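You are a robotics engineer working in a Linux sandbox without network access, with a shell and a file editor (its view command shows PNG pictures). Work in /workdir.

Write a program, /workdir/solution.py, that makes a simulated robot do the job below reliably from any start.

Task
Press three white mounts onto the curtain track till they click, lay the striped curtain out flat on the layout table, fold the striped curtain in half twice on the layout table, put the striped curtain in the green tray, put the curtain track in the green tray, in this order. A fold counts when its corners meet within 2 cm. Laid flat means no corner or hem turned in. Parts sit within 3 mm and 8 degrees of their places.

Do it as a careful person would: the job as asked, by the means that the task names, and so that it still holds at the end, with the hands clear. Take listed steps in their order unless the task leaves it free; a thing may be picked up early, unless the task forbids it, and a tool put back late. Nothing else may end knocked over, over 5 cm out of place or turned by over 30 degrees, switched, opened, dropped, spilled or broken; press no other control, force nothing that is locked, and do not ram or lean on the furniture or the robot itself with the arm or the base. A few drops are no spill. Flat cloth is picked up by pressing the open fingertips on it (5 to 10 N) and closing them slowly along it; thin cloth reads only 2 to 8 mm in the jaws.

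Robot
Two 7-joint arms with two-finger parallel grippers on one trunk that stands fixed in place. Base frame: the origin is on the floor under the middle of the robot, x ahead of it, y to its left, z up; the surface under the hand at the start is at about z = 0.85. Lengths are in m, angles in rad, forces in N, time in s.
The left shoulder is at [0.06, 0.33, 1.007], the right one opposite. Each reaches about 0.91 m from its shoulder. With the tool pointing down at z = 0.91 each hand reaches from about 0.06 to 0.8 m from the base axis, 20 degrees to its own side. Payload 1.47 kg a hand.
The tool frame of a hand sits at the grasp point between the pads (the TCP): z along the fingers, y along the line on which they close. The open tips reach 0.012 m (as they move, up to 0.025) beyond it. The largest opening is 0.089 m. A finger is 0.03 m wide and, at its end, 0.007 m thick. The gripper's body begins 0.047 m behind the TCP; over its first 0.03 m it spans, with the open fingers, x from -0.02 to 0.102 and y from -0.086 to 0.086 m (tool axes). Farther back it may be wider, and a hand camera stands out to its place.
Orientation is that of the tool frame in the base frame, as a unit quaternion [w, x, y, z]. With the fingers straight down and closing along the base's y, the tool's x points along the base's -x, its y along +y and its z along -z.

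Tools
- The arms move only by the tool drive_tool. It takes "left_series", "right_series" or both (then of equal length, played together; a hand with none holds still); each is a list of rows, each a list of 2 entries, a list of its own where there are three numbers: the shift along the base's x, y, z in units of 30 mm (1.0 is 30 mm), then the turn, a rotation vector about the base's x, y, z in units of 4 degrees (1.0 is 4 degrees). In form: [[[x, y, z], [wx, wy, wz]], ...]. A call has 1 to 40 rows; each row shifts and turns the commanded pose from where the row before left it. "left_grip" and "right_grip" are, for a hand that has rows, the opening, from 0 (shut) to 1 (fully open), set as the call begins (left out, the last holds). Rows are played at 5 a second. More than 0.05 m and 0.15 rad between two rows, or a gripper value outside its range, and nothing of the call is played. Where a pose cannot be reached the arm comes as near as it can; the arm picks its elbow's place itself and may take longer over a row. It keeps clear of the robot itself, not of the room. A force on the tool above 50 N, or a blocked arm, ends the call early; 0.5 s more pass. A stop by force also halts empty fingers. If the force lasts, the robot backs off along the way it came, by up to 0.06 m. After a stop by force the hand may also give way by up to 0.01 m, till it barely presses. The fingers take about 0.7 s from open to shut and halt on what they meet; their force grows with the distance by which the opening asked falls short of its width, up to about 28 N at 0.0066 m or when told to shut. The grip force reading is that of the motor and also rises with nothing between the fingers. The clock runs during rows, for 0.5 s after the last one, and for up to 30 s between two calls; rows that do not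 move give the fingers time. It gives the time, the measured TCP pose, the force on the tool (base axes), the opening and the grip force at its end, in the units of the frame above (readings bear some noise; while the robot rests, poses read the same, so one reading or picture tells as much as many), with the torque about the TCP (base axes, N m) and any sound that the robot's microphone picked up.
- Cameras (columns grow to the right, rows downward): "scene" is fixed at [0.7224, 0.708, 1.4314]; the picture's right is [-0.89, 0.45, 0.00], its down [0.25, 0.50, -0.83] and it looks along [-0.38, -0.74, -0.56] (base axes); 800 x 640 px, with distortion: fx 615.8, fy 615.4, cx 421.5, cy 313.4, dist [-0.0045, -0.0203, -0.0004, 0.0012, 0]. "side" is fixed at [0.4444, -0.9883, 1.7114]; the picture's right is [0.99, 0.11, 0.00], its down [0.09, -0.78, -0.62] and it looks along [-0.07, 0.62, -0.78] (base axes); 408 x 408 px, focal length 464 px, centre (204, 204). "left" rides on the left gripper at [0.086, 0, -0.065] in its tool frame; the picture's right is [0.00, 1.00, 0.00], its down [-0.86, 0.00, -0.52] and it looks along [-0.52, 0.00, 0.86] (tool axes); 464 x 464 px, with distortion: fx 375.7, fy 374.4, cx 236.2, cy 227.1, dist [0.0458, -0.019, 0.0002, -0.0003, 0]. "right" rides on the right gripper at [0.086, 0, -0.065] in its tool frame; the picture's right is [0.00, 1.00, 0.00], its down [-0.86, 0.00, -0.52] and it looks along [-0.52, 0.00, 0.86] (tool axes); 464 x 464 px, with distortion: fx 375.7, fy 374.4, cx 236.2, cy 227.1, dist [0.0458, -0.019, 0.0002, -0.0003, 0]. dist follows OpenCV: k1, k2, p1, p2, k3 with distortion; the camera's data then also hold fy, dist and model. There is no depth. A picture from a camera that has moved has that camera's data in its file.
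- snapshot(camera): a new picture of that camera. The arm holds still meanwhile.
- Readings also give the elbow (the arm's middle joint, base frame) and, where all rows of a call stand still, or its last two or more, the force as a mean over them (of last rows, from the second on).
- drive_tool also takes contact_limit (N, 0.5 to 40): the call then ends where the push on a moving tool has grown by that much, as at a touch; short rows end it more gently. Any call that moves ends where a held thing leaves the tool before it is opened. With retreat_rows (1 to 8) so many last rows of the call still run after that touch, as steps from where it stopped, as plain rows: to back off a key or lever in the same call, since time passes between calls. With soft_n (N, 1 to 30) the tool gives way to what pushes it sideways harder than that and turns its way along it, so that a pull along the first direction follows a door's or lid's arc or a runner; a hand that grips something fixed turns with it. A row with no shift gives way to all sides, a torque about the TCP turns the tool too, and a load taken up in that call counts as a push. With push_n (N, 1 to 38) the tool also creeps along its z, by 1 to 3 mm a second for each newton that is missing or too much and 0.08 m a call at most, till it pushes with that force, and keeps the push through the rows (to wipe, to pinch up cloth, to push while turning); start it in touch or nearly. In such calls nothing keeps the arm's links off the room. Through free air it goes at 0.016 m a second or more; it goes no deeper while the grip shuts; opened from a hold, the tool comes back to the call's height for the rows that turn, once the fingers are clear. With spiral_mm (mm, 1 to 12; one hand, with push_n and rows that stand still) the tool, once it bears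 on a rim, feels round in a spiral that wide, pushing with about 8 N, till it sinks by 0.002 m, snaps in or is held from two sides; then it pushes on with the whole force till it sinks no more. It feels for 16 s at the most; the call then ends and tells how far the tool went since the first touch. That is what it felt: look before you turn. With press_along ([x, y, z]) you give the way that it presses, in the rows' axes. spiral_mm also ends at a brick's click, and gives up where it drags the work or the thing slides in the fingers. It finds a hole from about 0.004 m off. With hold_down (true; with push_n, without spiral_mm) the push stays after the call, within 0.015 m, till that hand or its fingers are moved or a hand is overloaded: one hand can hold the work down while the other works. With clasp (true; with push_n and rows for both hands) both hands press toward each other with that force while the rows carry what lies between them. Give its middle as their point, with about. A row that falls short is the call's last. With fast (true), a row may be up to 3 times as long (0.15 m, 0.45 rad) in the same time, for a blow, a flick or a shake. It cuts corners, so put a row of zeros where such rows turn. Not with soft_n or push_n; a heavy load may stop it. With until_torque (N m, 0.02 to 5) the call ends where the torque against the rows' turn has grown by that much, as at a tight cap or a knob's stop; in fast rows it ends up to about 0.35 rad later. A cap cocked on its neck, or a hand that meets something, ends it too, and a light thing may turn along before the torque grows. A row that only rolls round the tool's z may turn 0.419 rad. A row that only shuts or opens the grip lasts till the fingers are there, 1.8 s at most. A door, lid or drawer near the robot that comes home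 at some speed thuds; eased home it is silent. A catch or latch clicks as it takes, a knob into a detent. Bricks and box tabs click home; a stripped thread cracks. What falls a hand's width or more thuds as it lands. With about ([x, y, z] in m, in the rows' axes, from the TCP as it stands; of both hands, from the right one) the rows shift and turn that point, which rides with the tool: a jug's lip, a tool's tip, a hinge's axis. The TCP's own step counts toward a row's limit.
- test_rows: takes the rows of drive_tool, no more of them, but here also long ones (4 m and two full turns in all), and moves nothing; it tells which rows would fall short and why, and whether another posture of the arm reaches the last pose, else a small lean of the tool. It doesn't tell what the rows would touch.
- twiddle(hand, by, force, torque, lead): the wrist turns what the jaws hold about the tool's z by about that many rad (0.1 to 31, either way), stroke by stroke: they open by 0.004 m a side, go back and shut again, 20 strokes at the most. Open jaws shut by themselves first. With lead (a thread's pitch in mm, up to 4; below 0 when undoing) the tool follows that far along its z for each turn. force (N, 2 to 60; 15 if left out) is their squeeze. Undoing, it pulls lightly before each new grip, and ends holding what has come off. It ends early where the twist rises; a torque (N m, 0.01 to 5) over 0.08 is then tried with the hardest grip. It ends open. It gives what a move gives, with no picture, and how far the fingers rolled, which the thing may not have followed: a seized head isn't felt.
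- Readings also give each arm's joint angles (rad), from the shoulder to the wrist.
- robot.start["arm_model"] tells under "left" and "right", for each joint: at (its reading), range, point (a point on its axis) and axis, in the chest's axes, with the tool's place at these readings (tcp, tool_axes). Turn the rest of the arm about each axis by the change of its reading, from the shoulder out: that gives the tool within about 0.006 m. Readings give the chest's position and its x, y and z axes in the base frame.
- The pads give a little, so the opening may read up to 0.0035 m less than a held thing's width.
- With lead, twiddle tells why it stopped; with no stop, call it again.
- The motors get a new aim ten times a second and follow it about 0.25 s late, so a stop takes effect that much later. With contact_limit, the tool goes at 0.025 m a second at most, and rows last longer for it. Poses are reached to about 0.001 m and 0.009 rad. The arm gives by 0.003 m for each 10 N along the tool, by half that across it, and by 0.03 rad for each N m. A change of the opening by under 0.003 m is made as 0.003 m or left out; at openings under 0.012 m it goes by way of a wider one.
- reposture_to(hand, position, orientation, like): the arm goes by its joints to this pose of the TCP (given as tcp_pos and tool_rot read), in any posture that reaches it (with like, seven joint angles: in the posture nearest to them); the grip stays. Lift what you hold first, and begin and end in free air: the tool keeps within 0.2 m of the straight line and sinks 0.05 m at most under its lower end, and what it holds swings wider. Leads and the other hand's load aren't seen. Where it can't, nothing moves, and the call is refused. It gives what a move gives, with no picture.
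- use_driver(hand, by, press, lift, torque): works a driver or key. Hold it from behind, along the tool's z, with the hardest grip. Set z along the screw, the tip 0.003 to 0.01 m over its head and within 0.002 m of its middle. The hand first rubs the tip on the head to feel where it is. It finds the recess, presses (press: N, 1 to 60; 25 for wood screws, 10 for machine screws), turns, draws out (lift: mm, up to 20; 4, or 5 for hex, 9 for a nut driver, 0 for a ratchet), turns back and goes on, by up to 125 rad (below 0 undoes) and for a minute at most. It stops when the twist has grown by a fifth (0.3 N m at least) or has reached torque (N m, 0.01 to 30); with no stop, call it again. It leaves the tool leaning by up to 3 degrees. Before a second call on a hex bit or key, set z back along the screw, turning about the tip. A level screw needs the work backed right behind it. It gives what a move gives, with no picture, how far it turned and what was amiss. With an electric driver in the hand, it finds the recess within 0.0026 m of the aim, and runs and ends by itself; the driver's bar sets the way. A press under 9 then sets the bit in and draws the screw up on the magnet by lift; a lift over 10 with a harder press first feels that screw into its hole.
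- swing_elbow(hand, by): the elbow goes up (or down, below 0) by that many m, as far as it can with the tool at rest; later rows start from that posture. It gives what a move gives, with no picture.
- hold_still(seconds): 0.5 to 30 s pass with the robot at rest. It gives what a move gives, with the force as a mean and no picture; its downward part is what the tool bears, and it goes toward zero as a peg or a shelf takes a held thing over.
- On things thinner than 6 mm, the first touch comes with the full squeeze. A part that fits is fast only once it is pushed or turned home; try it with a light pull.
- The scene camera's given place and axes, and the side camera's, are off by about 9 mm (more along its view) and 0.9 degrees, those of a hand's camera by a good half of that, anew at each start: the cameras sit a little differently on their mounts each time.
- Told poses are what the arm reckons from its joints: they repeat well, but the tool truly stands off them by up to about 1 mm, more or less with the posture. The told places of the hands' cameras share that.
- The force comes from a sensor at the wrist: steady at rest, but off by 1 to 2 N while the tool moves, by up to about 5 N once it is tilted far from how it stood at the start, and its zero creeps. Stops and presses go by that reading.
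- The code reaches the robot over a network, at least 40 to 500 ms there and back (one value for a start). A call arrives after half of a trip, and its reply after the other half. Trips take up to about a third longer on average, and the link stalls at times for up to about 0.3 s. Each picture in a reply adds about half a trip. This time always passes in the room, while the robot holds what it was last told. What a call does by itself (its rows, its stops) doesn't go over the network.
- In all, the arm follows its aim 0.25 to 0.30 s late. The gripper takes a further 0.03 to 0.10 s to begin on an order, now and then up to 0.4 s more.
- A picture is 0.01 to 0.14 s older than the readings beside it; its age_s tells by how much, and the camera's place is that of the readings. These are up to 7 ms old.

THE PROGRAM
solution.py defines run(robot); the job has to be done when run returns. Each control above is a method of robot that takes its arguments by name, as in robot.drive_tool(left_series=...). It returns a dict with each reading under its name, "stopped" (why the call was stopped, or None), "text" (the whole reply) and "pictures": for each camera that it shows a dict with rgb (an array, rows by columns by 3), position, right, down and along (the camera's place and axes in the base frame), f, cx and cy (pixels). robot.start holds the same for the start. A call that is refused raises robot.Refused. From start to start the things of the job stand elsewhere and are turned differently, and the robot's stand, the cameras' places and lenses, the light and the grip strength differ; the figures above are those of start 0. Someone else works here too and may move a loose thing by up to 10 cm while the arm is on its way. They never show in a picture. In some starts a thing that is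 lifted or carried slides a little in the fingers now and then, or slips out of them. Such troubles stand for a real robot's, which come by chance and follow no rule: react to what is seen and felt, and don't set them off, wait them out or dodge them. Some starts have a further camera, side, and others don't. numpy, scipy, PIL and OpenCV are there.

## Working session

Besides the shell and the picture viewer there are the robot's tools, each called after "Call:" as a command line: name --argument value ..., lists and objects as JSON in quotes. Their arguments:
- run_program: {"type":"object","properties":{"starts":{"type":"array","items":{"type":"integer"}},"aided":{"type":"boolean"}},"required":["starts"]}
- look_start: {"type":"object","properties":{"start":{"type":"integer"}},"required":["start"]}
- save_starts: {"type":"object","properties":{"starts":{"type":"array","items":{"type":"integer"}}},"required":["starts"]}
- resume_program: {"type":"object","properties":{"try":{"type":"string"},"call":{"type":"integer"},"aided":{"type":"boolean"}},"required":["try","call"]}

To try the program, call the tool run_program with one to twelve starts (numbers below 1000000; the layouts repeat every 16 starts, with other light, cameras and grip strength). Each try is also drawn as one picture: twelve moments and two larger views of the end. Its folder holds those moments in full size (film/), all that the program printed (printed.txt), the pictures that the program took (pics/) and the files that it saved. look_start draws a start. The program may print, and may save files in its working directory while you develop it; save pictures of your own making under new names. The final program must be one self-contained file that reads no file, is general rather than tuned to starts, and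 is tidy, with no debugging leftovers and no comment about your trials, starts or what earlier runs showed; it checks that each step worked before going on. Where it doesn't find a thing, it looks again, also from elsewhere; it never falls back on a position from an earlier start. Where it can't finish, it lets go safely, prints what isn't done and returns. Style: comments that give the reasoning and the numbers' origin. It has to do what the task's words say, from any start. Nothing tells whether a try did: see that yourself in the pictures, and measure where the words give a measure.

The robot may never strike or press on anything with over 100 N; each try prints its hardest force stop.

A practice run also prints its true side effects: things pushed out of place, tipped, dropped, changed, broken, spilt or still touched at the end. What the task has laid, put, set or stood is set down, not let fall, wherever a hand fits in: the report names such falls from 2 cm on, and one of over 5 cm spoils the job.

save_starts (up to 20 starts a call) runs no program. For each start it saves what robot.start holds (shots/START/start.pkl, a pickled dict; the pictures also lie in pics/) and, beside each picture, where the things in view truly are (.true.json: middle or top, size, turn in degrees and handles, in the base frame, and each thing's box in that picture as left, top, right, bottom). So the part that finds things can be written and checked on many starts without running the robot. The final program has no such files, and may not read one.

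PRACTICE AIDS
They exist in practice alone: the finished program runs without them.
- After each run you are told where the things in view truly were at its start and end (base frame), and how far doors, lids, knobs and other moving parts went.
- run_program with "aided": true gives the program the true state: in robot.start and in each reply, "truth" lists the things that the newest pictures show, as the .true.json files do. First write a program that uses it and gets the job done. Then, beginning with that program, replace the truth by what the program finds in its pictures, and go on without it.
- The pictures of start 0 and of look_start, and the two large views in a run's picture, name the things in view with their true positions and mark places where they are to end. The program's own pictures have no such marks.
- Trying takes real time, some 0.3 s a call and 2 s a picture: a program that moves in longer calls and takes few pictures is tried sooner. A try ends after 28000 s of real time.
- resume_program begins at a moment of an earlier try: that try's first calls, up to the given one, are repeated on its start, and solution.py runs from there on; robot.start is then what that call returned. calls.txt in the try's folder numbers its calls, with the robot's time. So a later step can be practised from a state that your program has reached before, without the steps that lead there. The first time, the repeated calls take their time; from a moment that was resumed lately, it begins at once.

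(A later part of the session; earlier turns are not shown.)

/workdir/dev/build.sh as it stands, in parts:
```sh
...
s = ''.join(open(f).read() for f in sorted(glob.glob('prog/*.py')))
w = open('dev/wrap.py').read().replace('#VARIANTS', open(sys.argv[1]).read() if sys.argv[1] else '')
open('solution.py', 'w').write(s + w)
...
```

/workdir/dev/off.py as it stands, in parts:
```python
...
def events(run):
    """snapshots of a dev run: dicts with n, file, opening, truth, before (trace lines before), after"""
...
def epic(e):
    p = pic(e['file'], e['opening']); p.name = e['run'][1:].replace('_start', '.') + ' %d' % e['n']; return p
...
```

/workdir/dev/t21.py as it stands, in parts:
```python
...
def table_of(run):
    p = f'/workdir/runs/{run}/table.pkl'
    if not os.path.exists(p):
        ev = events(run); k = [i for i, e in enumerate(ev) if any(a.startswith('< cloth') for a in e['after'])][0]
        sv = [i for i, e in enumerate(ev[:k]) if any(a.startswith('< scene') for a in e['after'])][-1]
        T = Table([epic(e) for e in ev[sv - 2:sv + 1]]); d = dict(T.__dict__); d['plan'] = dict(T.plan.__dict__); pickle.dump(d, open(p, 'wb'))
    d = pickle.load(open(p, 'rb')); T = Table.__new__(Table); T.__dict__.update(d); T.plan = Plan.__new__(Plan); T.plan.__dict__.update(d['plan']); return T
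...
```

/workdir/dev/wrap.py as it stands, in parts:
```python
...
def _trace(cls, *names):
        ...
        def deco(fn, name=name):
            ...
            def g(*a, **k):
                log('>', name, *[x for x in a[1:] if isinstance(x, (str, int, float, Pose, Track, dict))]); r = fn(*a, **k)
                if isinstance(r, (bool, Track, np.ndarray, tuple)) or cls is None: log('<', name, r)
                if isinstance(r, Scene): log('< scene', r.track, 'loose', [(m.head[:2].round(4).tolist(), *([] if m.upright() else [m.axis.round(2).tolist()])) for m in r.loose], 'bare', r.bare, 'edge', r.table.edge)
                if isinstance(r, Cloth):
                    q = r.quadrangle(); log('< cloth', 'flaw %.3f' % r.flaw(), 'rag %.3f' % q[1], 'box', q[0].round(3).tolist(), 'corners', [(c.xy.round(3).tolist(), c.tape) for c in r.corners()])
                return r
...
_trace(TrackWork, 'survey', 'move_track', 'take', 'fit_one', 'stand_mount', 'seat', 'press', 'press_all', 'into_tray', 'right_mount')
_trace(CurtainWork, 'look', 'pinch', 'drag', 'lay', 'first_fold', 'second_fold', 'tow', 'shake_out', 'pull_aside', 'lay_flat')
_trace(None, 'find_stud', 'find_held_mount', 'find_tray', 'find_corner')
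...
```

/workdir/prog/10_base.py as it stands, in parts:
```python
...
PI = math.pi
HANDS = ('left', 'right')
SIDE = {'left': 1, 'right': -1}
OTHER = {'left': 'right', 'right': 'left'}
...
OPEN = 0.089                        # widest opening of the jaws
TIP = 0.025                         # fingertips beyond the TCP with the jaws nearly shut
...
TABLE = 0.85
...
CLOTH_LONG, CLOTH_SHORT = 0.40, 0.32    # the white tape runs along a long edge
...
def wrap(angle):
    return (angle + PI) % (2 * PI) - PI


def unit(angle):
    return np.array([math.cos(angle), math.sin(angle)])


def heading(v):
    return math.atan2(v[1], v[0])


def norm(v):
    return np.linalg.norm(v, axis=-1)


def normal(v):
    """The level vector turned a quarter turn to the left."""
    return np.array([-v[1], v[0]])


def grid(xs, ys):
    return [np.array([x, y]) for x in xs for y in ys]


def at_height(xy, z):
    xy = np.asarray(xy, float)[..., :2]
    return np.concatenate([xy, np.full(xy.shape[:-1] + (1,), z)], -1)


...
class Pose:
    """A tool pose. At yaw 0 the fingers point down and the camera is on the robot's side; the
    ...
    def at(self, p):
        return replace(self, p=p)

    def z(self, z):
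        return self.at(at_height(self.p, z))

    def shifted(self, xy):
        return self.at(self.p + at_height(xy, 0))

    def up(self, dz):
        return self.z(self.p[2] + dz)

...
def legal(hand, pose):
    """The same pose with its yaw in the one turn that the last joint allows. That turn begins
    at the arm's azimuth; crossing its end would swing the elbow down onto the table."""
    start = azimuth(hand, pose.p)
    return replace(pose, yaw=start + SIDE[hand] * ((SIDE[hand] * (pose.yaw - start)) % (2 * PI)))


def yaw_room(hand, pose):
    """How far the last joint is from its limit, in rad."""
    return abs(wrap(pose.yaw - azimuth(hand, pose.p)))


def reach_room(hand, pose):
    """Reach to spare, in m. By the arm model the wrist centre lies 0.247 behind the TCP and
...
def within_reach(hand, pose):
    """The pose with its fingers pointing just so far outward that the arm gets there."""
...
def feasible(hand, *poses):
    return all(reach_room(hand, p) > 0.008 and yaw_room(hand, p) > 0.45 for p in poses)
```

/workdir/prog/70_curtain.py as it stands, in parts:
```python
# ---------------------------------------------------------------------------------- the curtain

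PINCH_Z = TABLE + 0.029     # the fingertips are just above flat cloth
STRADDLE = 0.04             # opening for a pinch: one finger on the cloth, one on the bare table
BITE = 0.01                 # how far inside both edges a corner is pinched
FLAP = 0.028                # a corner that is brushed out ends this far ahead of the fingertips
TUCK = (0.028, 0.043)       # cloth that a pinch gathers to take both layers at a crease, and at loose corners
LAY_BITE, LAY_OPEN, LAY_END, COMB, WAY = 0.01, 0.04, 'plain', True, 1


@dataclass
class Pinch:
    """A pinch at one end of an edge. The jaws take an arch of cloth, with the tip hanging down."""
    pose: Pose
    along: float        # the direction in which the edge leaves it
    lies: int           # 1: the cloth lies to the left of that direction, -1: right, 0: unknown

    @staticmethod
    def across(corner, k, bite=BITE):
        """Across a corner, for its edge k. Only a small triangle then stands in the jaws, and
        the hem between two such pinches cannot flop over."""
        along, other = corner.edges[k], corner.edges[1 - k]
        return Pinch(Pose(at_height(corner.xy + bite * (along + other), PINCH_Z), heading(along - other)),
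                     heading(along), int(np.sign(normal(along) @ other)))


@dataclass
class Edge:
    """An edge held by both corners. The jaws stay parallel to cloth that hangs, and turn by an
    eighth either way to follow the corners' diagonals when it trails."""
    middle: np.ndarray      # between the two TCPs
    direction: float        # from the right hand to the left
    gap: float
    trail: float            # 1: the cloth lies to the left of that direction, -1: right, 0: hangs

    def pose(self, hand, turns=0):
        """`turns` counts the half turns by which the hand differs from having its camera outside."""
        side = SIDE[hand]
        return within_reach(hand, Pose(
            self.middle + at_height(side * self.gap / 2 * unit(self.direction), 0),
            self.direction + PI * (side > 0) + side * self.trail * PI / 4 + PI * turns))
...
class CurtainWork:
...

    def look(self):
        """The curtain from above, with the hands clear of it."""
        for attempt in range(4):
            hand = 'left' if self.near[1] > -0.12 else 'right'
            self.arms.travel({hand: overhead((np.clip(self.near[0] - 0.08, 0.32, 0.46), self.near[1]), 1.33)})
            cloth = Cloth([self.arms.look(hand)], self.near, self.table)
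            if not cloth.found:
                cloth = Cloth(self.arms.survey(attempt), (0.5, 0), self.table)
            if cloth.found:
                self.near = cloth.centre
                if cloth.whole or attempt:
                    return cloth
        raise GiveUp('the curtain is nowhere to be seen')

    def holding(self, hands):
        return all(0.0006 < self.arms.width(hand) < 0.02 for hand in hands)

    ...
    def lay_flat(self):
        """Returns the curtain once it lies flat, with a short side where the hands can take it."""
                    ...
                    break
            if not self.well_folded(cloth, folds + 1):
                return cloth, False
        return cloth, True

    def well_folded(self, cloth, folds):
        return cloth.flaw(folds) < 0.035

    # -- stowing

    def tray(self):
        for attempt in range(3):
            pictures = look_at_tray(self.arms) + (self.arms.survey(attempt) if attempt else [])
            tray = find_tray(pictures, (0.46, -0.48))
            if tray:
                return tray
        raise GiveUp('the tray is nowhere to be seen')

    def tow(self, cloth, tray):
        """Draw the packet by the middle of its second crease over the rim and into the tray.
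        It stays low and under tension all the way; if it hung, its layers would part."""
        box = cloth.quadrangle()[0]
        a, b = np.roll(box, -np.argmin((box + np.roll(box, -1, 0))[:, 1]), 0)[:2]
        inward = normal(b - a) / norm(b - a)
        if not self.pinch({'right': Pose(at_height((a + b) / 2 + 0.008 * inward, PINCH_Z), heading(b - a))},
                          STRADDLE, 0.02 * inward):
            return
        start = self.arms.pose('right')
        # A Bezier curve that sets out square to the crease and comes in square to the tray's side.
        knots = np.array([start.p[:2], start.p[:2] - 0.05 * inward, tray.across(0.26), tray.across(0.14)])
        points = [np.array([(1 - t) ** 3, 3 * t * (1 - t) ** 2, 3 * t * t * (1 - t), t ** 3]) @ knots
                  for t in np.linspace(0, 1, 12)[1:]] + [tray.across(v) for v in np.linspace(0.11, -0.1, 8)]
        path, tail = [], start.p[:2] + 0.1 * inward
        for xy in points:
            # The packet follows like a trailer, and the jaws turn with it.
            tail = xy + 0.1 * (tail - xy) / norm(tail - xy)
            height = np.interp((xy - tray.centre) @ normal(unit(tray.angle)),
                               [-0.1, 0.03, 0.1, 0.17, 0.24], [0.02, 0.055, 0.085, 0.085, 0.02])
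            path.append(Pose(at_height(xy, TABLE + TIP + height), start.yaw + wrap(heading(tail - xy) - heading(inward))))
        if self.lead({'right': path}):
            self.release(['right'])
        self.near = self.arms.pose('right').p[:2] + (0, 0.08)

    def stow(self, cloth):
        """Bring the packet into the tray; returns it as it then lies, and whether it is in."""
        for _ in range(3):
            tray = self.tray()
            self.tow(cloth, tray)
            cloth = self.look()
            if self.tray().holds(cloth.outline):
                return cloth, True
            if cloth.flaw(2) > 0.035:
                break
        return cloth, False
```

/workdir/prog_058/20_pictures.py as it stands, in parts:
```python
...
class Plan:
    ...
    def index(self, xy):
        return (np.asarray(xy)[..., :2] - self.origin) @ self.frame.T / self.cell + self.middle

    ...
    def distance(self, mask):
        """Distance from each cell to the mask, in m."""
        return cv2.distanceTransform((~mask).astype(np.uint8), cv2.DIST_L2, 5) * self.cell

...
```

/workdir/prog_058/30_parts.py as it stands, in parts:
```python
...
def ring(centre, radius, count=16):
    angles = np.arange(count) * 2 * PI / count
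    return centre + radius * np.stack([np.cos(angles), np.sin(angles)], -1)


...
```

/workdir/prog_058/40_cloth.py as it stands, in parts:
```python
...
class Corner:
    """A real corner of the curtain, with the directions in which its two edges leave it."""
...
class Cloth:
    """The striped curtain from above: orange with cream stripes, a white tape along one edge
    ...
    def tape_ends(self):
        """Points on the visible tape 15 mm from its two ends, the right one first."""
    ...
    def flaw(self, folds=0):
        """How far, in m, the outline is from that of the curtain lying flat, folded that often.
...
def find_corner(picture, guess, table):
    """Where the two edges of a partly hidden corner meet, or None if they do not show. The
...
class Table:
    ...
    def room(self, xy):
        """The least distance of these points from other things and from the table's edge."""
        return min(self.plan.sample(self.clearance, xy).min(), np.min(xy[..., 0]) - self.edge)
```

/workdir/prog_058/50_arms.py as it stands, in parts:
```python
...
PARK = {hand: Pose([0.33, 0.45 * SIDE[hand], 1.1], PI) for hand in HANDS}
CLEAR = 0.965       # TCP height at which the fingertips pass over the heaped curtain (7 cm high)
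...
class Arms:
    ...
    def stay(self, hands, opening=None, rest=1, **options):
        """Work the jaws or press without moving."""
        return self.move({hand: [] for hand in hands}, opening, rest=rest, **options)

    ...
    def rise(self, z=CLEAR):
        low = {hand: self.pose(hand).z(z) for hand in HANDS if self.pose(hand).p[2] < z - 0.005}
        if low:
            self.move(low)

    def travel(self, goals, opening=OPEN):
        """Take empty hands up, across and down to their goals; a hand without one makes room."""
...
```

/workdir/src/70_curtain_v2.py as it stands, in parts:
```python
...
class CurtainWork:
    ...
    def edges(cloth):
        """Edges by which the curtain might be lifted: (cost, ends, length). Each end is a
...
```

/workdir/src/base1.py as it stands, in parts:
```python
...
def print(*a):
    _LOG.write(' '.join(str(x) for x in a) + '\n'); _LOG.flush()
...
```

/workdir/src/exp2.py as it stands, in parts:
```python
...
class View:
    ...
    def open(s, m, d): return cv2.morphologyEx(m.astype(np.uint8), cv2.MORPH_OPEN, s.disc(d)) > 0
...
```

```bash
cd /workdir; cp prog/70_curtain.py /workdir/view/70_059.py; python3 - <<'EOF'
old = open('prog/70_curtain.py').read()
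tail = old[old.index("    # -- stowing"):]
look = old[old.index("    def look(self):"):old.index("    def holding(self")]
s = '''# ---------------------------------------------------------------------------------- the curtain

PINCH_Z = TABLE + 0.029     # the fingertips are just above flat cloth
SPAN2, WAY = 0.056, 1


@dataclass
class Pinch:
    """Where the jaws end up. The inner finger stays put while the outer one comes in from the
    side `outward` and gathers an arch of cloth; with no such side both fingers move."""
    pose: Pose
    outward: np.ndarray = (0.0, 0.0)
    opening: float = 0.04
    # For a pinch at one end of an edge:
    along: np.ndarray = None        # the direction in which that edge leaves its corner
    inward: np.ndarray = None       # and that of the other edge
    corner: np.ndarray = None

    @staticmethod
    def across(corner, k, deep):
        """Across a corner, for its edge k: from the bare table, or deep with both fingers on the cloth."""
        along, inward = corner.edges[k], corner.edges[1 - k]
        outward = -(along + inward) / norm(along + inward)
        return Pinch(Pose(at_height(corner.xy - (0.058 if deep else 0.034) * outward, PINCH_Z), heading(normal(outward))),
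                     outward, 0.04, along, inward, corner.xy)

    @staticmethod
    def square(corner, k, aside):
        """Square to the edge k, from the bare table, with an arch so wide that it takes all layers."""
        along, inward = corner.edges[k], corner.edges[1 - k]
        return Pinch(Pose(at_height(corner.xy + aside * along + SPAN2 * inward, PINCH_Z), heading(along)),
                     -inward, SPAN2 + 0.01, along, inward, corner.xy)

    def inset(self):
        """How far the jaws are from the corner: along the edge, and into the cloth."""
        return np.linalg.solve(np.array([self.along, self.inward]).T, self.pose.p[:2] - self.corner)

    def slant(self):
        """The angle between the jaws and the edge."""
        return math.asin(min(abs(self.outward @ self.along), 1))

    def opened(self, gap):
        return self.pose.shifted(np.multiply(self.outward, gap / 2))


@dataclass
class Edge:
    """An edge of the curtain as two hands carry it."""
    middle: np.ndarray      # between the two TCPs
    direction: float        # from the right hand to the left
    gap: float
    trail: float            # 1: the cloth lies to the left of that direction, -1: right, 0: hangs

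    def moved(self, ahead, height, trail):
        """Shifted to the right of its direction, which as a rule is away from the robot, with the
        fingertips that high."""
        return replace(self, trail=trail, middle=at_height(
            self.middle[:2] - ahead * normal(unit(self.direction)), TABLE + TIP + height))


@dataclass
class Hold:
    """A way for the two hands to take an edge by its corners."""
    pinches: dict
    turns: dict         # half turns by which each hand differs from having its camera outside
    length: float       # of the edge
    drop: float         # of the cloth, from that edge to the opposite one
    cost: float

    def insets(self):
        return np.array([self.pinches[hand].inset() for hand in HANDS])

    def free(self):
        """The length of cloth that hangs from the jaws."""
        return self.drop - self.insets()[:, 1].mean()

    def on(self, left, right, trail):
        """The edge as it is held when its corners lie at these places."""
        along, (aside, depth) = (left - right) / norm(left - right), self.insets().T
        middle = (left + right + (aside[1] - aside[0]) * along) / 2 + trail * depth.mean() * normal(along)
        return Edge(at_height(middle, 0), heading(along), self.length - aside.sum(), trail)

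    def start(self):
        left, right = (self.pinches[hand] for hand in HANDS)
        trail = np.sign(normal(left.corner - right.corner) @ (left.inward + right.inward))
        return replace(self.on(left.corner, right.corner, trail), gap=norm(left.pose.p - right.pose.p))

    def pose(self, hand, edge):
        """The jaws are parallel to cloth that hangs, and turn back to their slant as it trails."""
        side, pinch, across = SIDE[hand], self.pinches[hand], unit(edge.direction)
        deeper, swing = pinch.inset()[1] - self.insets()[:, 1].mean(), edge.trail * PI / 2
        offset = at_height(side * edge.gap / 2 * across + deeper * math.sin(swing) * normal(across), -deeper * math.cos(swing))
        return within_reach(hand, Pose(edge.middle + offset, edge.direction + PI * (side > 0)
                                       + side * edge.trail * pinch.slant() + PI * self.turns[hand]))

    def through(self, *edges):
        return {hand: [self.pose(hand, edge) for edge in edges] for hand in HANDS}


def holds(pinches, length, drop, cost=0.0):
    """The ways in which both arms can take these two pinches and then hold them side by side."""
    for pair in (dict(zip(HANDS, pinches)), dict(zip(HANDS, pinches[::-1]))):
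        turn = wrap(PI / 2 - heading(pair['left'].corner - pair['right'].corner))
        taken, turns = {}, {}
        for hand, pinch in pair.items():
            # The edge has to end up running straight across to the other hand.
            hanging = Pose([0.3, 0.14 * SIDE[hand], 0.9], PI / 2 + PI * (hand == 'left'))
            change = wrap(2 * (heading(pinch.along) - pinch.pose.yaw)) / 2 + turn \\
                + wrap(-SIDE[hand] * PI / 2 - heading(pinch.along) - turn)
            for extra in (PI, 0):
                start = legal(hand, replace(pinch.pose, yaw=pinch.pose.yaw + extra))
                count = round((start.yaw + change - hanging.yaw) / PI)
                end = replace(hanging, yaw=hanging.yaw + PI * count)
                if feasible(hand, start, replace(pinch, pose=start).opened(pinch.opening), end) \\
                        and abs(legal(hand, end).yaw - end.yaw) < 1 and (hand not in turns or count % 2 == 0):
                    taken[hand], turns[hand] = replace(pinch, pose=start), count
        if len(turns) == 2 and abs(turn) < 1.9:
            yield Hold(taken, turns, length, drop, cost + 0.2 * abs(turn))


class CurtainWork:
    """Laying out, folding and stowing the striped curtain."""

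    def __init__(self, arms, table):
        self.arms, self.table = arms, table
        self.near = table.plan.xy[table.to_curtain == 0].mean(0)
        self.handled = False

''' + look + '''    # -- handling cloth

    def holding(self, hands):
        return all(0.0007 < self.arms.width(hand) < 0.02 for hand in hands)

    def work_jaws(self, pinches, shares, force):
        """Open or shut the jaws in steps, pressing on the table, with the inner fingers at rest."""
        for share in shares:
            gap = share * max(pinch.opening for pinch in pinches.values())
            self.arms.move({hand: pinch.opened(gap).z(self.arms.pose(hand).p[2]) for hand, pinch in pinches.items()},
                           gap, push_n=force)

    def pinch(self, pinches):
        """Take the cloth. A hand that gets none tries again, deeper in and with more force,
        while the other holds on, for every pinch leaves a crease."""
        arms, todo = self.arms, pinches
        for hand, pinch in pinches.items():
            pinch.pose = legal(hand, pinch.pose)
        for force in (7, 10, 10):
            opening = max(pinch.opening for pinch in todo.values())
            poses = {hand: pinch.opened(opening) for hand, pinch in todo.items()}
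            if force > 7:
                arms.move({hand: pose.up(0.03) for hand, pose in poses.items()}, opening, rest=1)
            elif not arms.travel({hand: pose.z(0.945) for hand, pose in poses.items()}, opening):
                return False
            arms.move(poses, step=0.03)
            arms.stay(todo, rest=2, push_n=force)
            self.work_jaws(todo, (0.75, 0.5, 0.25, 0), force)
            arms.move({hand: arms.pose(hand).up(0.008) for hand in todo}, rest=2)
            todo = {hand: pinch for hand, pinch in todo.items() if not self.holding([hand])}
            if not todo:
                self.handled = True
                return True
            arms.move({hand: arms.pose(hand).up(0.03) for hand in todo})
            for pinch in todo.values():
                pinch.pose, pinch.opening = pinch.opened(-0.012), pinch.opening + 0.008
        self.release(pinches)
        return False

    def release(self, hands):
        """Open wide, so that the arch in the jaws can spread, and lift the hands away."""
        self.arms.stay(hands, 0.06)
        self.arms.rise()

    def spread(self, hold, edge):
        """Undo the pinches: press on the cloth, and let the outer fingers stroke the arches flat."""
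        arms, pinches = self.arms, {}
        for hand in HANDS:
            pose = hold.pose(hand, edge).z(PINCH_Z)
            closing = normal(unit(pose.yaw))
            pinches[hand] = Pinch(pose, -closing * np.sign(edge.trail * normal(unit(edge.direction)) @ closing),
                                  hold.pinches[hand].opening / 2 + 0.04)
        arms.move({hand: pinch.pose for hand, pinch in pinches.items()})
        arms.stay(HANDS, rest=2, push_n=4)
        self.work_jaws(pinches, (0.33, 0.67, 1), 4)
        arms.rise()

    def lead(self, paths, **options):
        """Move the held cloth; if it slips from a hand, lower it and let go."""
        self.arms.move(paths, step=0.03, **options)
        if self.holding(paths):
            return True
        self.arms.move({hand: self.arms.pose(hand).at([0.5, self.arms.pose(hand).p[1], PINCH_Z + 0.02]) for hand in paths})
        self.release(paths)
        return False

    def hang(self, hold, y, taut):
        """Lift the curtain by an edge till it hangs free, and let its end down past the table's
        near edge. Set down on the top, a hem that curls the wrong way would turn under; drawn up
        over the edge it is combed out. Returns the table's edge, as a place for the held one."""
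        arms, free = self.arms, hold.free()
        if not self.pinch(hold.pinches):
            return None
        start = hold.start()
        full = hold.length - hold.insets()[:, 0].sum()
        brink = Edge(np.array([self.table.edge, y, 0]), PI / 2, full - 0.003 if taut else max(min(start.gap, full) - 0.012, 0.2), 0)
        top = brink.moved(-0.04, free + 0.03, 0)
        paths = hold.through(brink.moved(0.07, free - 0.03, 0), top)
        if not self.lead({hand: [arms.pose(hand).z(0.95)] + paths[hand] for hand in HANDS}, rest=2):
            return None
        if not taut:
            arms.move(hold.through(replace(top, gap=full + 0.02)), contact_limit=3)
            brink.gap = (arms.pose('left').p - arms.pose('right').p)[1] - 0.004
        self.near = np.array([self.table.edge + 0.2, y])
        return brink if self.lead(hold.through(brink.moved(-0.04, free + 0.03, 0), brink.moved(-0.04, free - 0.04, 0))) else None

    # -- laying out

    def drag(self, cloth):
        """Draw the heap out by the right end of its tape, which frees the two left corners."""
        ends = cloth.tape_ends()
        start = ends[0] if ends else cloth.centre
        # The two corners come to lie 0.17 m nearer and 0.13 m farther than the hand.
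        goal = max(grid([self.table.edge + 0.21], np.arange(-0.24, -0.165, 0.01)),
                   key=lambda xy: min(self.table.room(xy[None]), 0.06) - 0.1 * xy[1])
        if start[1] < -0.1:
            start, goal = ends[1] if ends else start, np.array([0.5, 0.3])
        if self.pinch({'left': Pinch(Pose(at_height(start, PINCH_Z), PI / 2), opening=0.035)}):
            here = self.arms.pose('left')
            if self.lead({'left': [here.z(0.905), here.at(at_height(goal, 0.905))]}):
                self.release(['left'])

    def pull_aside(self, track):
        """Move the heap by 8 cm, to where there is most room."""
        cloth = self.look()
        shift = max(ring(0, 0.08), key=lambda shift: min(self.table.room(cloth.outline + shift),
                                                         track.distance(cloth.outline + shift).min()))
        if self.pinch({'left': Pinch(Pose(at_height(cloth.centre, PINCH_Z), PI))}):
            lifted = self.arms.pose('left').z(CLEAR)
            if self.lead({'left': [lifted, lifted.shifted(shift).z(0.92)]}):
                self.release(['left'])

    @staticmethod
    def lay_holds(cloth):
        """Ways to lift the curtain by an edge; a straight, short edge is the best."""
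        corners = cloth.corners()
        for a, b in zip(corners, corners[1:] + corners[:1]) if len(corners) > 1 else ():
            gap = norm(b.xy - a.xy)
            bent = 2 - (a.edges[0] - b.edges[1]) @ (b.xy - a.xy) / gap
            tapes = (a.tape is not None) + (b.tape is not None)
            length, drop = (CLOTH_SHORT, CLOTH_LONG) if tapes == 1 else (CLOTH_LONG, CLOTH_SHORT)
            fits = all(c.tape is None or (c.tape == k) == (tapes == 2) for c, k in ((a, 0), (b, 1)))
            if fits and 0.14 < gap < length + 0.025 and bent < 1:
                pinches = [Pinch.across(a, 0, tapes == 1), Pinch.across(b, 1, tapes != 1)]
                yield from (hold for hold in holds(pinches, length, drop, bent + (tapes != 1)) if hold.start().trail > 0)

    def lay(self, hold):
        """Draw the curtain over the table's edge and out, so that it trails flat behind."""
        brink = self.hang(hold, 0, False)
        if brink:
            end = brink.moved(0.06 + hold.free(), 0.014, 1)
            if self.lead(hold.through(brink.moved(hold.free() - 0.18, 0.07, 0.5), end)):
                self.spread(hold, end)

    # -- folding

    @staticmethod
    def fold_holds(cloth, folds):
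        """Ways to take a short side of the curtain as it lies, with the cloth beyond the hands."""
        box = cloth.quadrangle()[0]
        corners = [Corner(xy, [(other - xy) / norm(other - xy) for other in (box[(k + 1) % 4], box[k - 1])])
                   for k, xy in enumerate(box)]
        for k in range(4):
            a, b = corners[k - 1], corners[k]
            length, drop = norm(b.xy - a.xy), norm(a.xy - box[k - 2])
            if length < drop:
                loose = a.xy[0] < b.xy[0]
                pinches = [Pinch.square(a, 0, 0.018 if loose else 0.01), Pinch.square(b, 1, 0.01 if loose else 0.018)] if folds \\
                    else [Pinch.across(a, 0, True), Pinch.across(b, 1, False)]
                for hold in holds(pinches, length, drop, -WAY * 2 * a.xy[1] * folds):
                    if hold.start().trail < 0:
                        yield hold

    def fold(self, hold, y):
        """Draw the curtain out over the table's edge, and bring the held side back over onto the
        far end. That side is never turned over, so its corners fall where the fingers are."""
        brink, free, depth = self.hang(hold, y, True), hold.free(), hold.drop - hold.free()
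        if brink is None:
            return
        # Drawn along at this height, the cloth rises in a curve that is 0.1 of it longer than its span.
        height = 0.26 * free
        foot = brink.moved(0.065, 0, -1)
        hover = foot.moved(0.25 * hold.drop, height, 0)
        if not self.lead(hold.through(foot.moved(0.55 * free, 0.5 * free, 0), foot.moved(0.9 * free, height, 0), hover), rest=1):
            return
        corners = {}
        for hand, (aside, _) in zip(HANDS, hold.insets()):
            inward = -SIDE[hand] * unit(foot.direction)
            guess = Corner(foot.middle[:2] - (foot.gap / 2 + aside) * inward, [np.array([1.0, 0.0]), inward])
            seen = find_corner(self.arms.look(hand), guess, self.table)
            corners[hand] = guess.xy if seen is None else seen
        for hand in HANDS:      # a camera on the inside sees the lifted cloth in front of the side edge
            if hold.turns[hand] % 2:
                corners[hand][1] = corners[OTHER[hand]][1] + SIDE[hand] * hold.length
        end = replace(hold.on(corners['left'], corners['right'], -1), gap=brink.gap)
        if self.lead(hold.through(end.moved(0.012, 0.035, -1), end.moved(0, 0.014, -1))):
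            self.spread(hold, end)
        self.near = end.middle[:2] + (hold.drop / 4 - depth, 0)

    def fold_twice(self):
        """Lay the curtain flat and fold it; returns it as it then lies, and whether that is right."""
        cloth = self.lay_flat()
        for folds, y in enumerate((0.0, 0.04)):
            for _ in range(2):      # a pinch that takes nothing leaves it as it was
                ways = list(self.fold_holds(cloth, folds))
                if ways:
                    self.fold(min(ways, key=lambda hold: hold.cost), y)
                cloth = self.look()
                if cloth.flaw(folds) > 0.02:
                    break
            if not self.well_folded(cloth, folds + 1):
                return cloth, False
        return cloth, True

'''
i = tail.index("    def tow("); j = tail.index("    def stow(")
tail = tail[:i] + '''    def tow(self, cloth, tray):
        """Draw the packet by the middle of its second crease over the rim and into the tray.
        It stays low and under tension all the way; if it hung, its layers would part."""
        box = cloth.quadrangle()[0]
        sides = [(box[k - 1], box[k]) for k in range(4) if norm(box[k] - box[k - 1]) > norm(box[k - 1] - box[k - 2])]
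        a, b = max(sides, key=lambda side: sum(side) @ (1, -1))
        inward = normal(b - a) / norm(b - a)
        if not self.pinch({'right': Pinch(Pose(at_height((a + b) / 2 + 0.028 * inward, PINCH_Z), heading(b - a)), -inward)}):
            return
        start = self.arms.pose('right')
        # A Bezier curve that sets out square to the crease and comes in square to the tray's side.
        knots = np.array([start.p[:2], start.p[:2] - 0.14 * inward, tray.across(0.3), tray.across(0.14)])
''' + tail[tail.index("        points = [np.array([(1 - t)"):]
open('prog/70_curtain.py', 'w').write(s + tail)
w = open('dev/wrap.py').read()
w = w.replace("_trace(CurtainWork, 'look', 'pinch', 'drag', 'lay', 'first_fold', 'second_fold', 'tow', 'shake_out', 'pull_aside', 'lay_flat')", "_trace(CurtainWork, 'look', 'pinch', 'drag', 'lay', 'fold', 'spread', 'tow', 'shake_out', 'pull_aside', 'lay_flat', 'unfold')")
w = w.replace("if isinstance(x, (str, int, float, Pose, Track, dict))]", "if isinstance(x, (str, int, float, Pose, Track))]")
open('dev/wrap.py', 'w').write(w)
EOF
cat > dev/mock.py <<'EOF'
from t21 import *
class Mock(Arms):
    def __init__(s): s.P = {h: legal(h, PARK[h]) for h in HANDS}; s.w = dict.fromkeys(HANDS, OPEN); s.pics = []; s.say = True
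    def pose(s, h): return s.P[h]
    def width(s, h): return max(s.w[h], 0.002)
    def unwind(s, *a): pass
    def look(s, h): return s.pics.pop(0) if s.pics else s.pic
    def move(s, paths, opening=None, **k):
        n = max(len(p) if isinstance(p, list) else 1 for p in paths.values())
        for i in range(n):
            t = ''
            for h, p in paths.items():
                p = p[i] if isinstance(p, list) else p; s.P[h] = p
                t += f' {h[0]} {(p.p * 1000).round().astype(int).tolist()} yaw {p.yaw:.2f} room {yaw_room(h, p):.2f} {reach_room(h, p):.3f}' + (' ILLEGAL' if abs(legal(h, p).yaw - p.yaw) > 1 else '') + (' lean' if norm(p.lean) else '')
            if s.say: print(t, '' if opening is None else round(opening, 3))
        for h in paths:
            if opening is not None: s.w[h] = opening
def cloth_at(spec):
    run, n = spec.split(':'); a, b = run.split('.'); run = f'{int(a):03d}_start{b}'; e = {e['n']: e for e in events(run)}[int(n)]; p = epic(e); T = table_of(run)
    arms = Mock(); arms.pic = p; W = CurtainWork(arms, T); c = Cloth([p], e['curtain'][:, :2].mean(0), T); W.near = c.centre
    return W, c, e
EOF
cd dev; cat > t31.py <<'EOF'
from mock import *
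import mock
find = mock.find_corner; mock.__dict__['find_corner'] = lambda *a: None
import off; off.__dict__['find_corner'] = lambda *a: None
W, c, e = cloth_at('59.0:134'); print(e['curtain'][:, :2].tolist()); ways = list(W.lay_holds(c)); print([(h.cost, h.turns, h.insets().round(3).tolist()) for h in ways]); W.lay(ways[0])
W, c, e = cloth_at('59.0:148'); print(e['curtain'][:, :2].tolist()); ways = list(W.fold_holds(c, 0)); print([(h.cost, h.turns, h.insets().round(3).tolist()) for h in ways]); W.fold(ways[0], 0)
class C:
    def quadrangle(s): return np.array([[0.24, -0.163], [0.445, -0.163], [0.445, 0.163], [0.24, 0.163]]), 0
ways = list(W.fold_holds(C(), 1)); print([(h.cost, h.turns, h.insets().round(3).tolist()) for h in ways]); W.fold(min(ways, key=lambda h: h.cost), 0.04)
EOF
python3 t31.py
```

```text
[[0.293, 0.153], [0.288, 0.053], [0.432, -0.24], [0.544, 0.056]]
[(np.float64(0.24590690003737492), {'left': -1, 'right': -2}, [[0.023, 0.023], [0.043, 0.043]])]
 l [300, 139, 965] yaw 3.55 room 2.06 0.340 r [511, 41, 965] yaw -4.28 room 1.32 0.101 0.04
 l [300, 139, 945] yaw 3.55 room 2.06 0.353 r [511, 41, 945] yaw -4.28 room 1.32 0.109 
 l [300, 139, 879] yaw 3.55 room 2.06 0.389 r [511, 41, 879] yaw -4.28 room 1.32 0.127 
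 l [302, 134, 879] yaw 3.55 room 2.05 0.385 r [507, 39, 879] yaw -4.28 room 1.32 0.132 0.03
 l [304, 129, 879] yaw 3.55 room 2.05 0.381 r [502, 36, 879] yaw -4.28 room 1.32 0.137 0.02
 l [306, 125, 879] yaw 3.55 room 2.04 0.377 r [497, 34, 879] yaw -4.28 room 1.31 0.142 0.01
 l [308, 120, 879] yaw 3.55 room 2.03 0.373 r [493, 32, 879] yaw -4.28 room 1.31 0.146 0.0
 l [308, 120, 887] yaw 3.55 room 2.03 0.370 r [493, 32, 887] yaw -4.28 room 1.31 0.144 
 l [308, 120, 950] yaw 3.55 room 2.03 0.336 r [493, 32, 950] yaw -4.28 room 1.31 0.125 
 l [256, 100, 1222] yaw 1.57 room 2.44 0.134 r [256, -100, 1202] yaw -4.71 room 0.71 0.153 
 l [146, 100, 1282] yaw 1.57 room 2.78 0.100 r [146, -100, 1262] yaw -4.71 room 0.36 0.120 
 l [146, 137, 1282] yaw 1.57 room 2.72 0.109 r [146, -137, 1262] yaw -4.71 room 0.42 0.129 
 l [146, 135, 1282] yaw 1.57 room 2.73 0.109 r [146, -135, 1262] yaw -4.71 room 0.42 0.129 
 l [146, 135, 1212] yaw 1.57 room 2.73 0.176 r [146, -135, 1192] yaw -4.71 room 0.42 0.196 
 l [380, 135, 952] yaw 1.99 room 2.54 0.294 r [366, -135, 938] yaw -5.08 room 0.64 0.312 
 l [623, 135, 889] yaw 2.41 room 2.75 0.113 r [603, -135, 889] yaw -5.44 room 0.49 0.132 
 l [623, 135, 879] yaw 2.41 room 2.75 0.115 r [603, -135, 879] yaw -5.44 room 0.49 0.134 
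 l [630, 142, 879] yaw 2.41 room 2.73 0.112 r [610, -142, 879] yaw -5.44 room 0.51 0.130 0.02
 l [637, 150, 879] yaw 2.41 room 2.72 0.108 r [618, -148, 879] yaw -5.44 room 0.52 0.125 0.04
 l [643, 157, 879] yaw 2.41 room 2.70 0.104 r [625, -155, 879] yaw -5.44 room 0.54 0.120 0.06
 l [643, 157, 965] yaw 2.41 room 2.70 0.079 r [625, -155, 965] yaw -5.44 room 0.54 0.094 
[[0.662, 0.162], [0.257, 0.162], [0.25, -0.163], [0.645, -0.15]]
[(np.float64(0.007906397124285825), {'left': 0, 'right': -2}, [[0.042, 0.042], [0.024, 0.024]])]
 l [282, 136, 965] yaw 3.91 room 1.65 0.349 r [252, -153, 965] yaw -3.95 room 1.59 0.372 0.04
 l [282, 136, 945] yaw 3.91 room 1.65 0.363 r [252, -153, 945] yaw -3.95 room 1.59 0.387 
 l [282, 136, 879] yaw 3.91 room 1.65 0.400 r [252, -153, 879] yaw -3.95 room 1.59 0.428 
 l [285, 132, 879] yaw 3.91 room 1.65 0.396 r [256, -149, 879] yaw -3.95 room 1.59 0.424 0.03
 l [289, 129, 879] yaw 3.91 room 1.65 0.391 r [260, -146, 879] yaw -3.95 room 1.59 0.420 0.02
 l [292, 125, 879] yaw 3.91 room 1.65 0.387 r [263, -142, 879] yaw -3.95 room 1.59 0.416 0.01
 l [296, 121, 879] yaw 3.91 room 1.65 0.382 r [267, -139, 879] yaw -3.95 room 1.59 0.411 0.0
 l [296, 121, 887] yaw 3.91 room 1.65 0.379 r [267, -139, 887] yaw -3.95 room 1.59 0.407 
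 l [296, 121, 950] yaw 3.91 room 1.65 0.344 r [267, -139, 950] yaw -3.95 room 1.59 0.369 
 l [256, 129, 1214] yaw 4.71 room 0.77 0.151 r [256, -129, 1232] yaw -4.71 room 0.77 0.134 
 l [146, 129, 1274] yaw 4.71 room 0.40 0.116 r [146, -129, 1292] yaw -4.71 room 0.40 0.098 
 l [146, 129, 1274] yaw 4.71 room 0.40 0.116 r [146, -129, 1292] yaw -4.71 room 0.40 0.098 
 l [146, 129, 1204] yaw 4.71 room 0.40 0.183 r [146, -129, 1222] yaw -4.71 room 0.40 0.165 
 l [459, 129, 1055] yaw 4.71 room 1.10 0.175 r [459, -129, 1073] yaw -4.71 room 1.10 0.164 
 l [591, 129, 964] yaw 4.71 room 1.21 0.116 r [591, -129, 982] yaw -4.71 room 1.21 0.109 
 l [354, 129, 964] yaw 4.71 room 0.97 0.302 r [354, -129, 982] yaw -4.71 room 0.97 0.291 
 l [305, 129, 910] yaw 3.95 room 1.64 0.365 r [287, -129, 910] yaw -3.91 room 1.65 0.377 
 l [293, 129, 889] yaw 3.95 room 1.62 0.383 r [275, -129, 889] yaw -3.91 room 1.62 0.395 
 l [283, 137, 879] yaw 3.95 room 1.62 0.539 lean r [265, -137, 879] yaw -3.91 room 1.62 0.552 lean 
 l [276, 144, 879] yaw 3.95 room 1.62 0.548 lean r [258, -145, 879] yaw -3.91 room 1.62 0.560 lean 0.02
 l [269, 151, 879] yaw 3.95 room 1.62 0.557 lean r [251, -152, 879] yaw -3.91 room 1.63 0.569 lean 0.04
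 l [261, 158, 879] yaw 3.95 room 1.62 0.566 lean r [244, -159, 879] yaw -3.91 room 1.63 0.577 lean 0.06
 l [261, 158, 965] yaw 3.95 room 1.62 0.502 lean r [244, -159, 965] yaw -3.91 room 1.63 0.508 lean 
[(np.float64(0.6401592653589794), {'left': -1, 'right': -2}, [[0.018, 0.056], [0.01, 0.056]]), (np.float64(-0.0118407346410207), {'left': 0, 'right': -1}, [[0.01, 0.056], [0.018, 0.056]])]
 l [435, 140, 965] yaw 3.14 room 2.67 0.248 r [258, 140, 965] yaw -3.14 room 1.97 0.169 0.066
 l [435, 140, 945] yaw 3.14 room 2.67 0.258 r [258, 140, 945] yaw -3.14 room 1.97 0.177 
 l [435, 140, 879] yaw 3.14 room 2.67 0.285 r [258, 140, 879] yaw -3.14 room 1.97 0.199 
 l [435, 132, 879] yaw 3.14 room 2.66 0.281 r [258, 132, 879] yaw -3.14 room 1.98 0.206 0.05
 l [435, 124, 879] yaw 3.14 room 2.64 0.277 r [258, 124, 879] yaw -3.14 room 1.98 0.214 0.033
 l [435, 115, 879] yaw 3.14 room 2.62 0.274 r [258, 115, 879] yaw -3.14 room 1.99 0.221 0.017
 l [435, 107, 879] yaw 3.14 room 2.61 0.270 r [258, 107, 879] yaw -3.14 room 2.00 0.228 0.0
 l [435, 107, 887] yaw 3.14 room 2.61 0.267 r [258, 107, 887] yaw -3.14 room 2.00 0.226 
 l [435, 107, 950] yaw 3.14 room 2.61 0.242 r [258, 107, 950] yaw -3.14 room 2.00 0.203 
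 l [256, 127, 1115] yaw 4.71 room 0.77 0.238 r [256, -47, 1115] yaw -1.57 room 2.54 0.204 
 l [146, 127, 1175] yaw 4.71 room 0.40 0.210 r [146, -47, 1175] yaw -1.57 room 2.85 0.179 
 l [146, 127, 1175] yaw 4.71 room 0.40 0.210 r [146, -47, 1175] yaw -1.57 room 2.85 0.179 
 l [146, 127, 1105] yaw 4.71 room 0.40 0.275 r [146, -47, 1105] yaw -1.57 room 2.85 0.240 
 l [400, 127, 1010] yaw 4.71 room 1.03 0.243 r [400, -47, 1010] yaw -1.57 room 2.27 0.206 
 l [494, 127, 945] yaw 4.71 room 1.13 0.205 r [494, -47, 945] yaw -1.57 room 2.15 0.170 
 l [332, 127, 945] yaw 4.71 room 0.93 0.327 r [332, -47, 945] yaw -1.57 room 2.38 0.282 
 l [319, 126, 910] yaw 4.71 room 0.90 0.354 r [319, -48, 910] yaw -1.57 room 2.40 0.308 
 l [307, 126, 889] yaw 4.71 room 0.88 0.372 r [307, -48, 889] yaw -1.57 room 2.42 0.324 
 l [297, 134, 879] yaw 4.71 room 0.88 0.527 lean r [298, -58, 879] yaw -1.57 room 2.42 0.476 lean 
 l [285, 134, 879] yaw 4.71 room 0.85 0.536 lean r [286, -58, 879] yaw -1.57 room 2.45 0.484 lean 0.024
 l [272, 134, 879] yaw 4.71 room 0.83 0.544 lean r [274, -58, 879] yaw -1.57 room 2.47 0.491 lean 0.049
 l [260, 134, 879] yaw 4.71 room 0.80 0.552 lean r [262, -58, 879] yaw -1.57 room 2.50 0.498 lean 0.073
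 l [260, 134, 965] yaw 4.71 room 0.80 0.493 lean r [262, -58, 965] yaw -1.57 room 2.50 0.455 lean 
```

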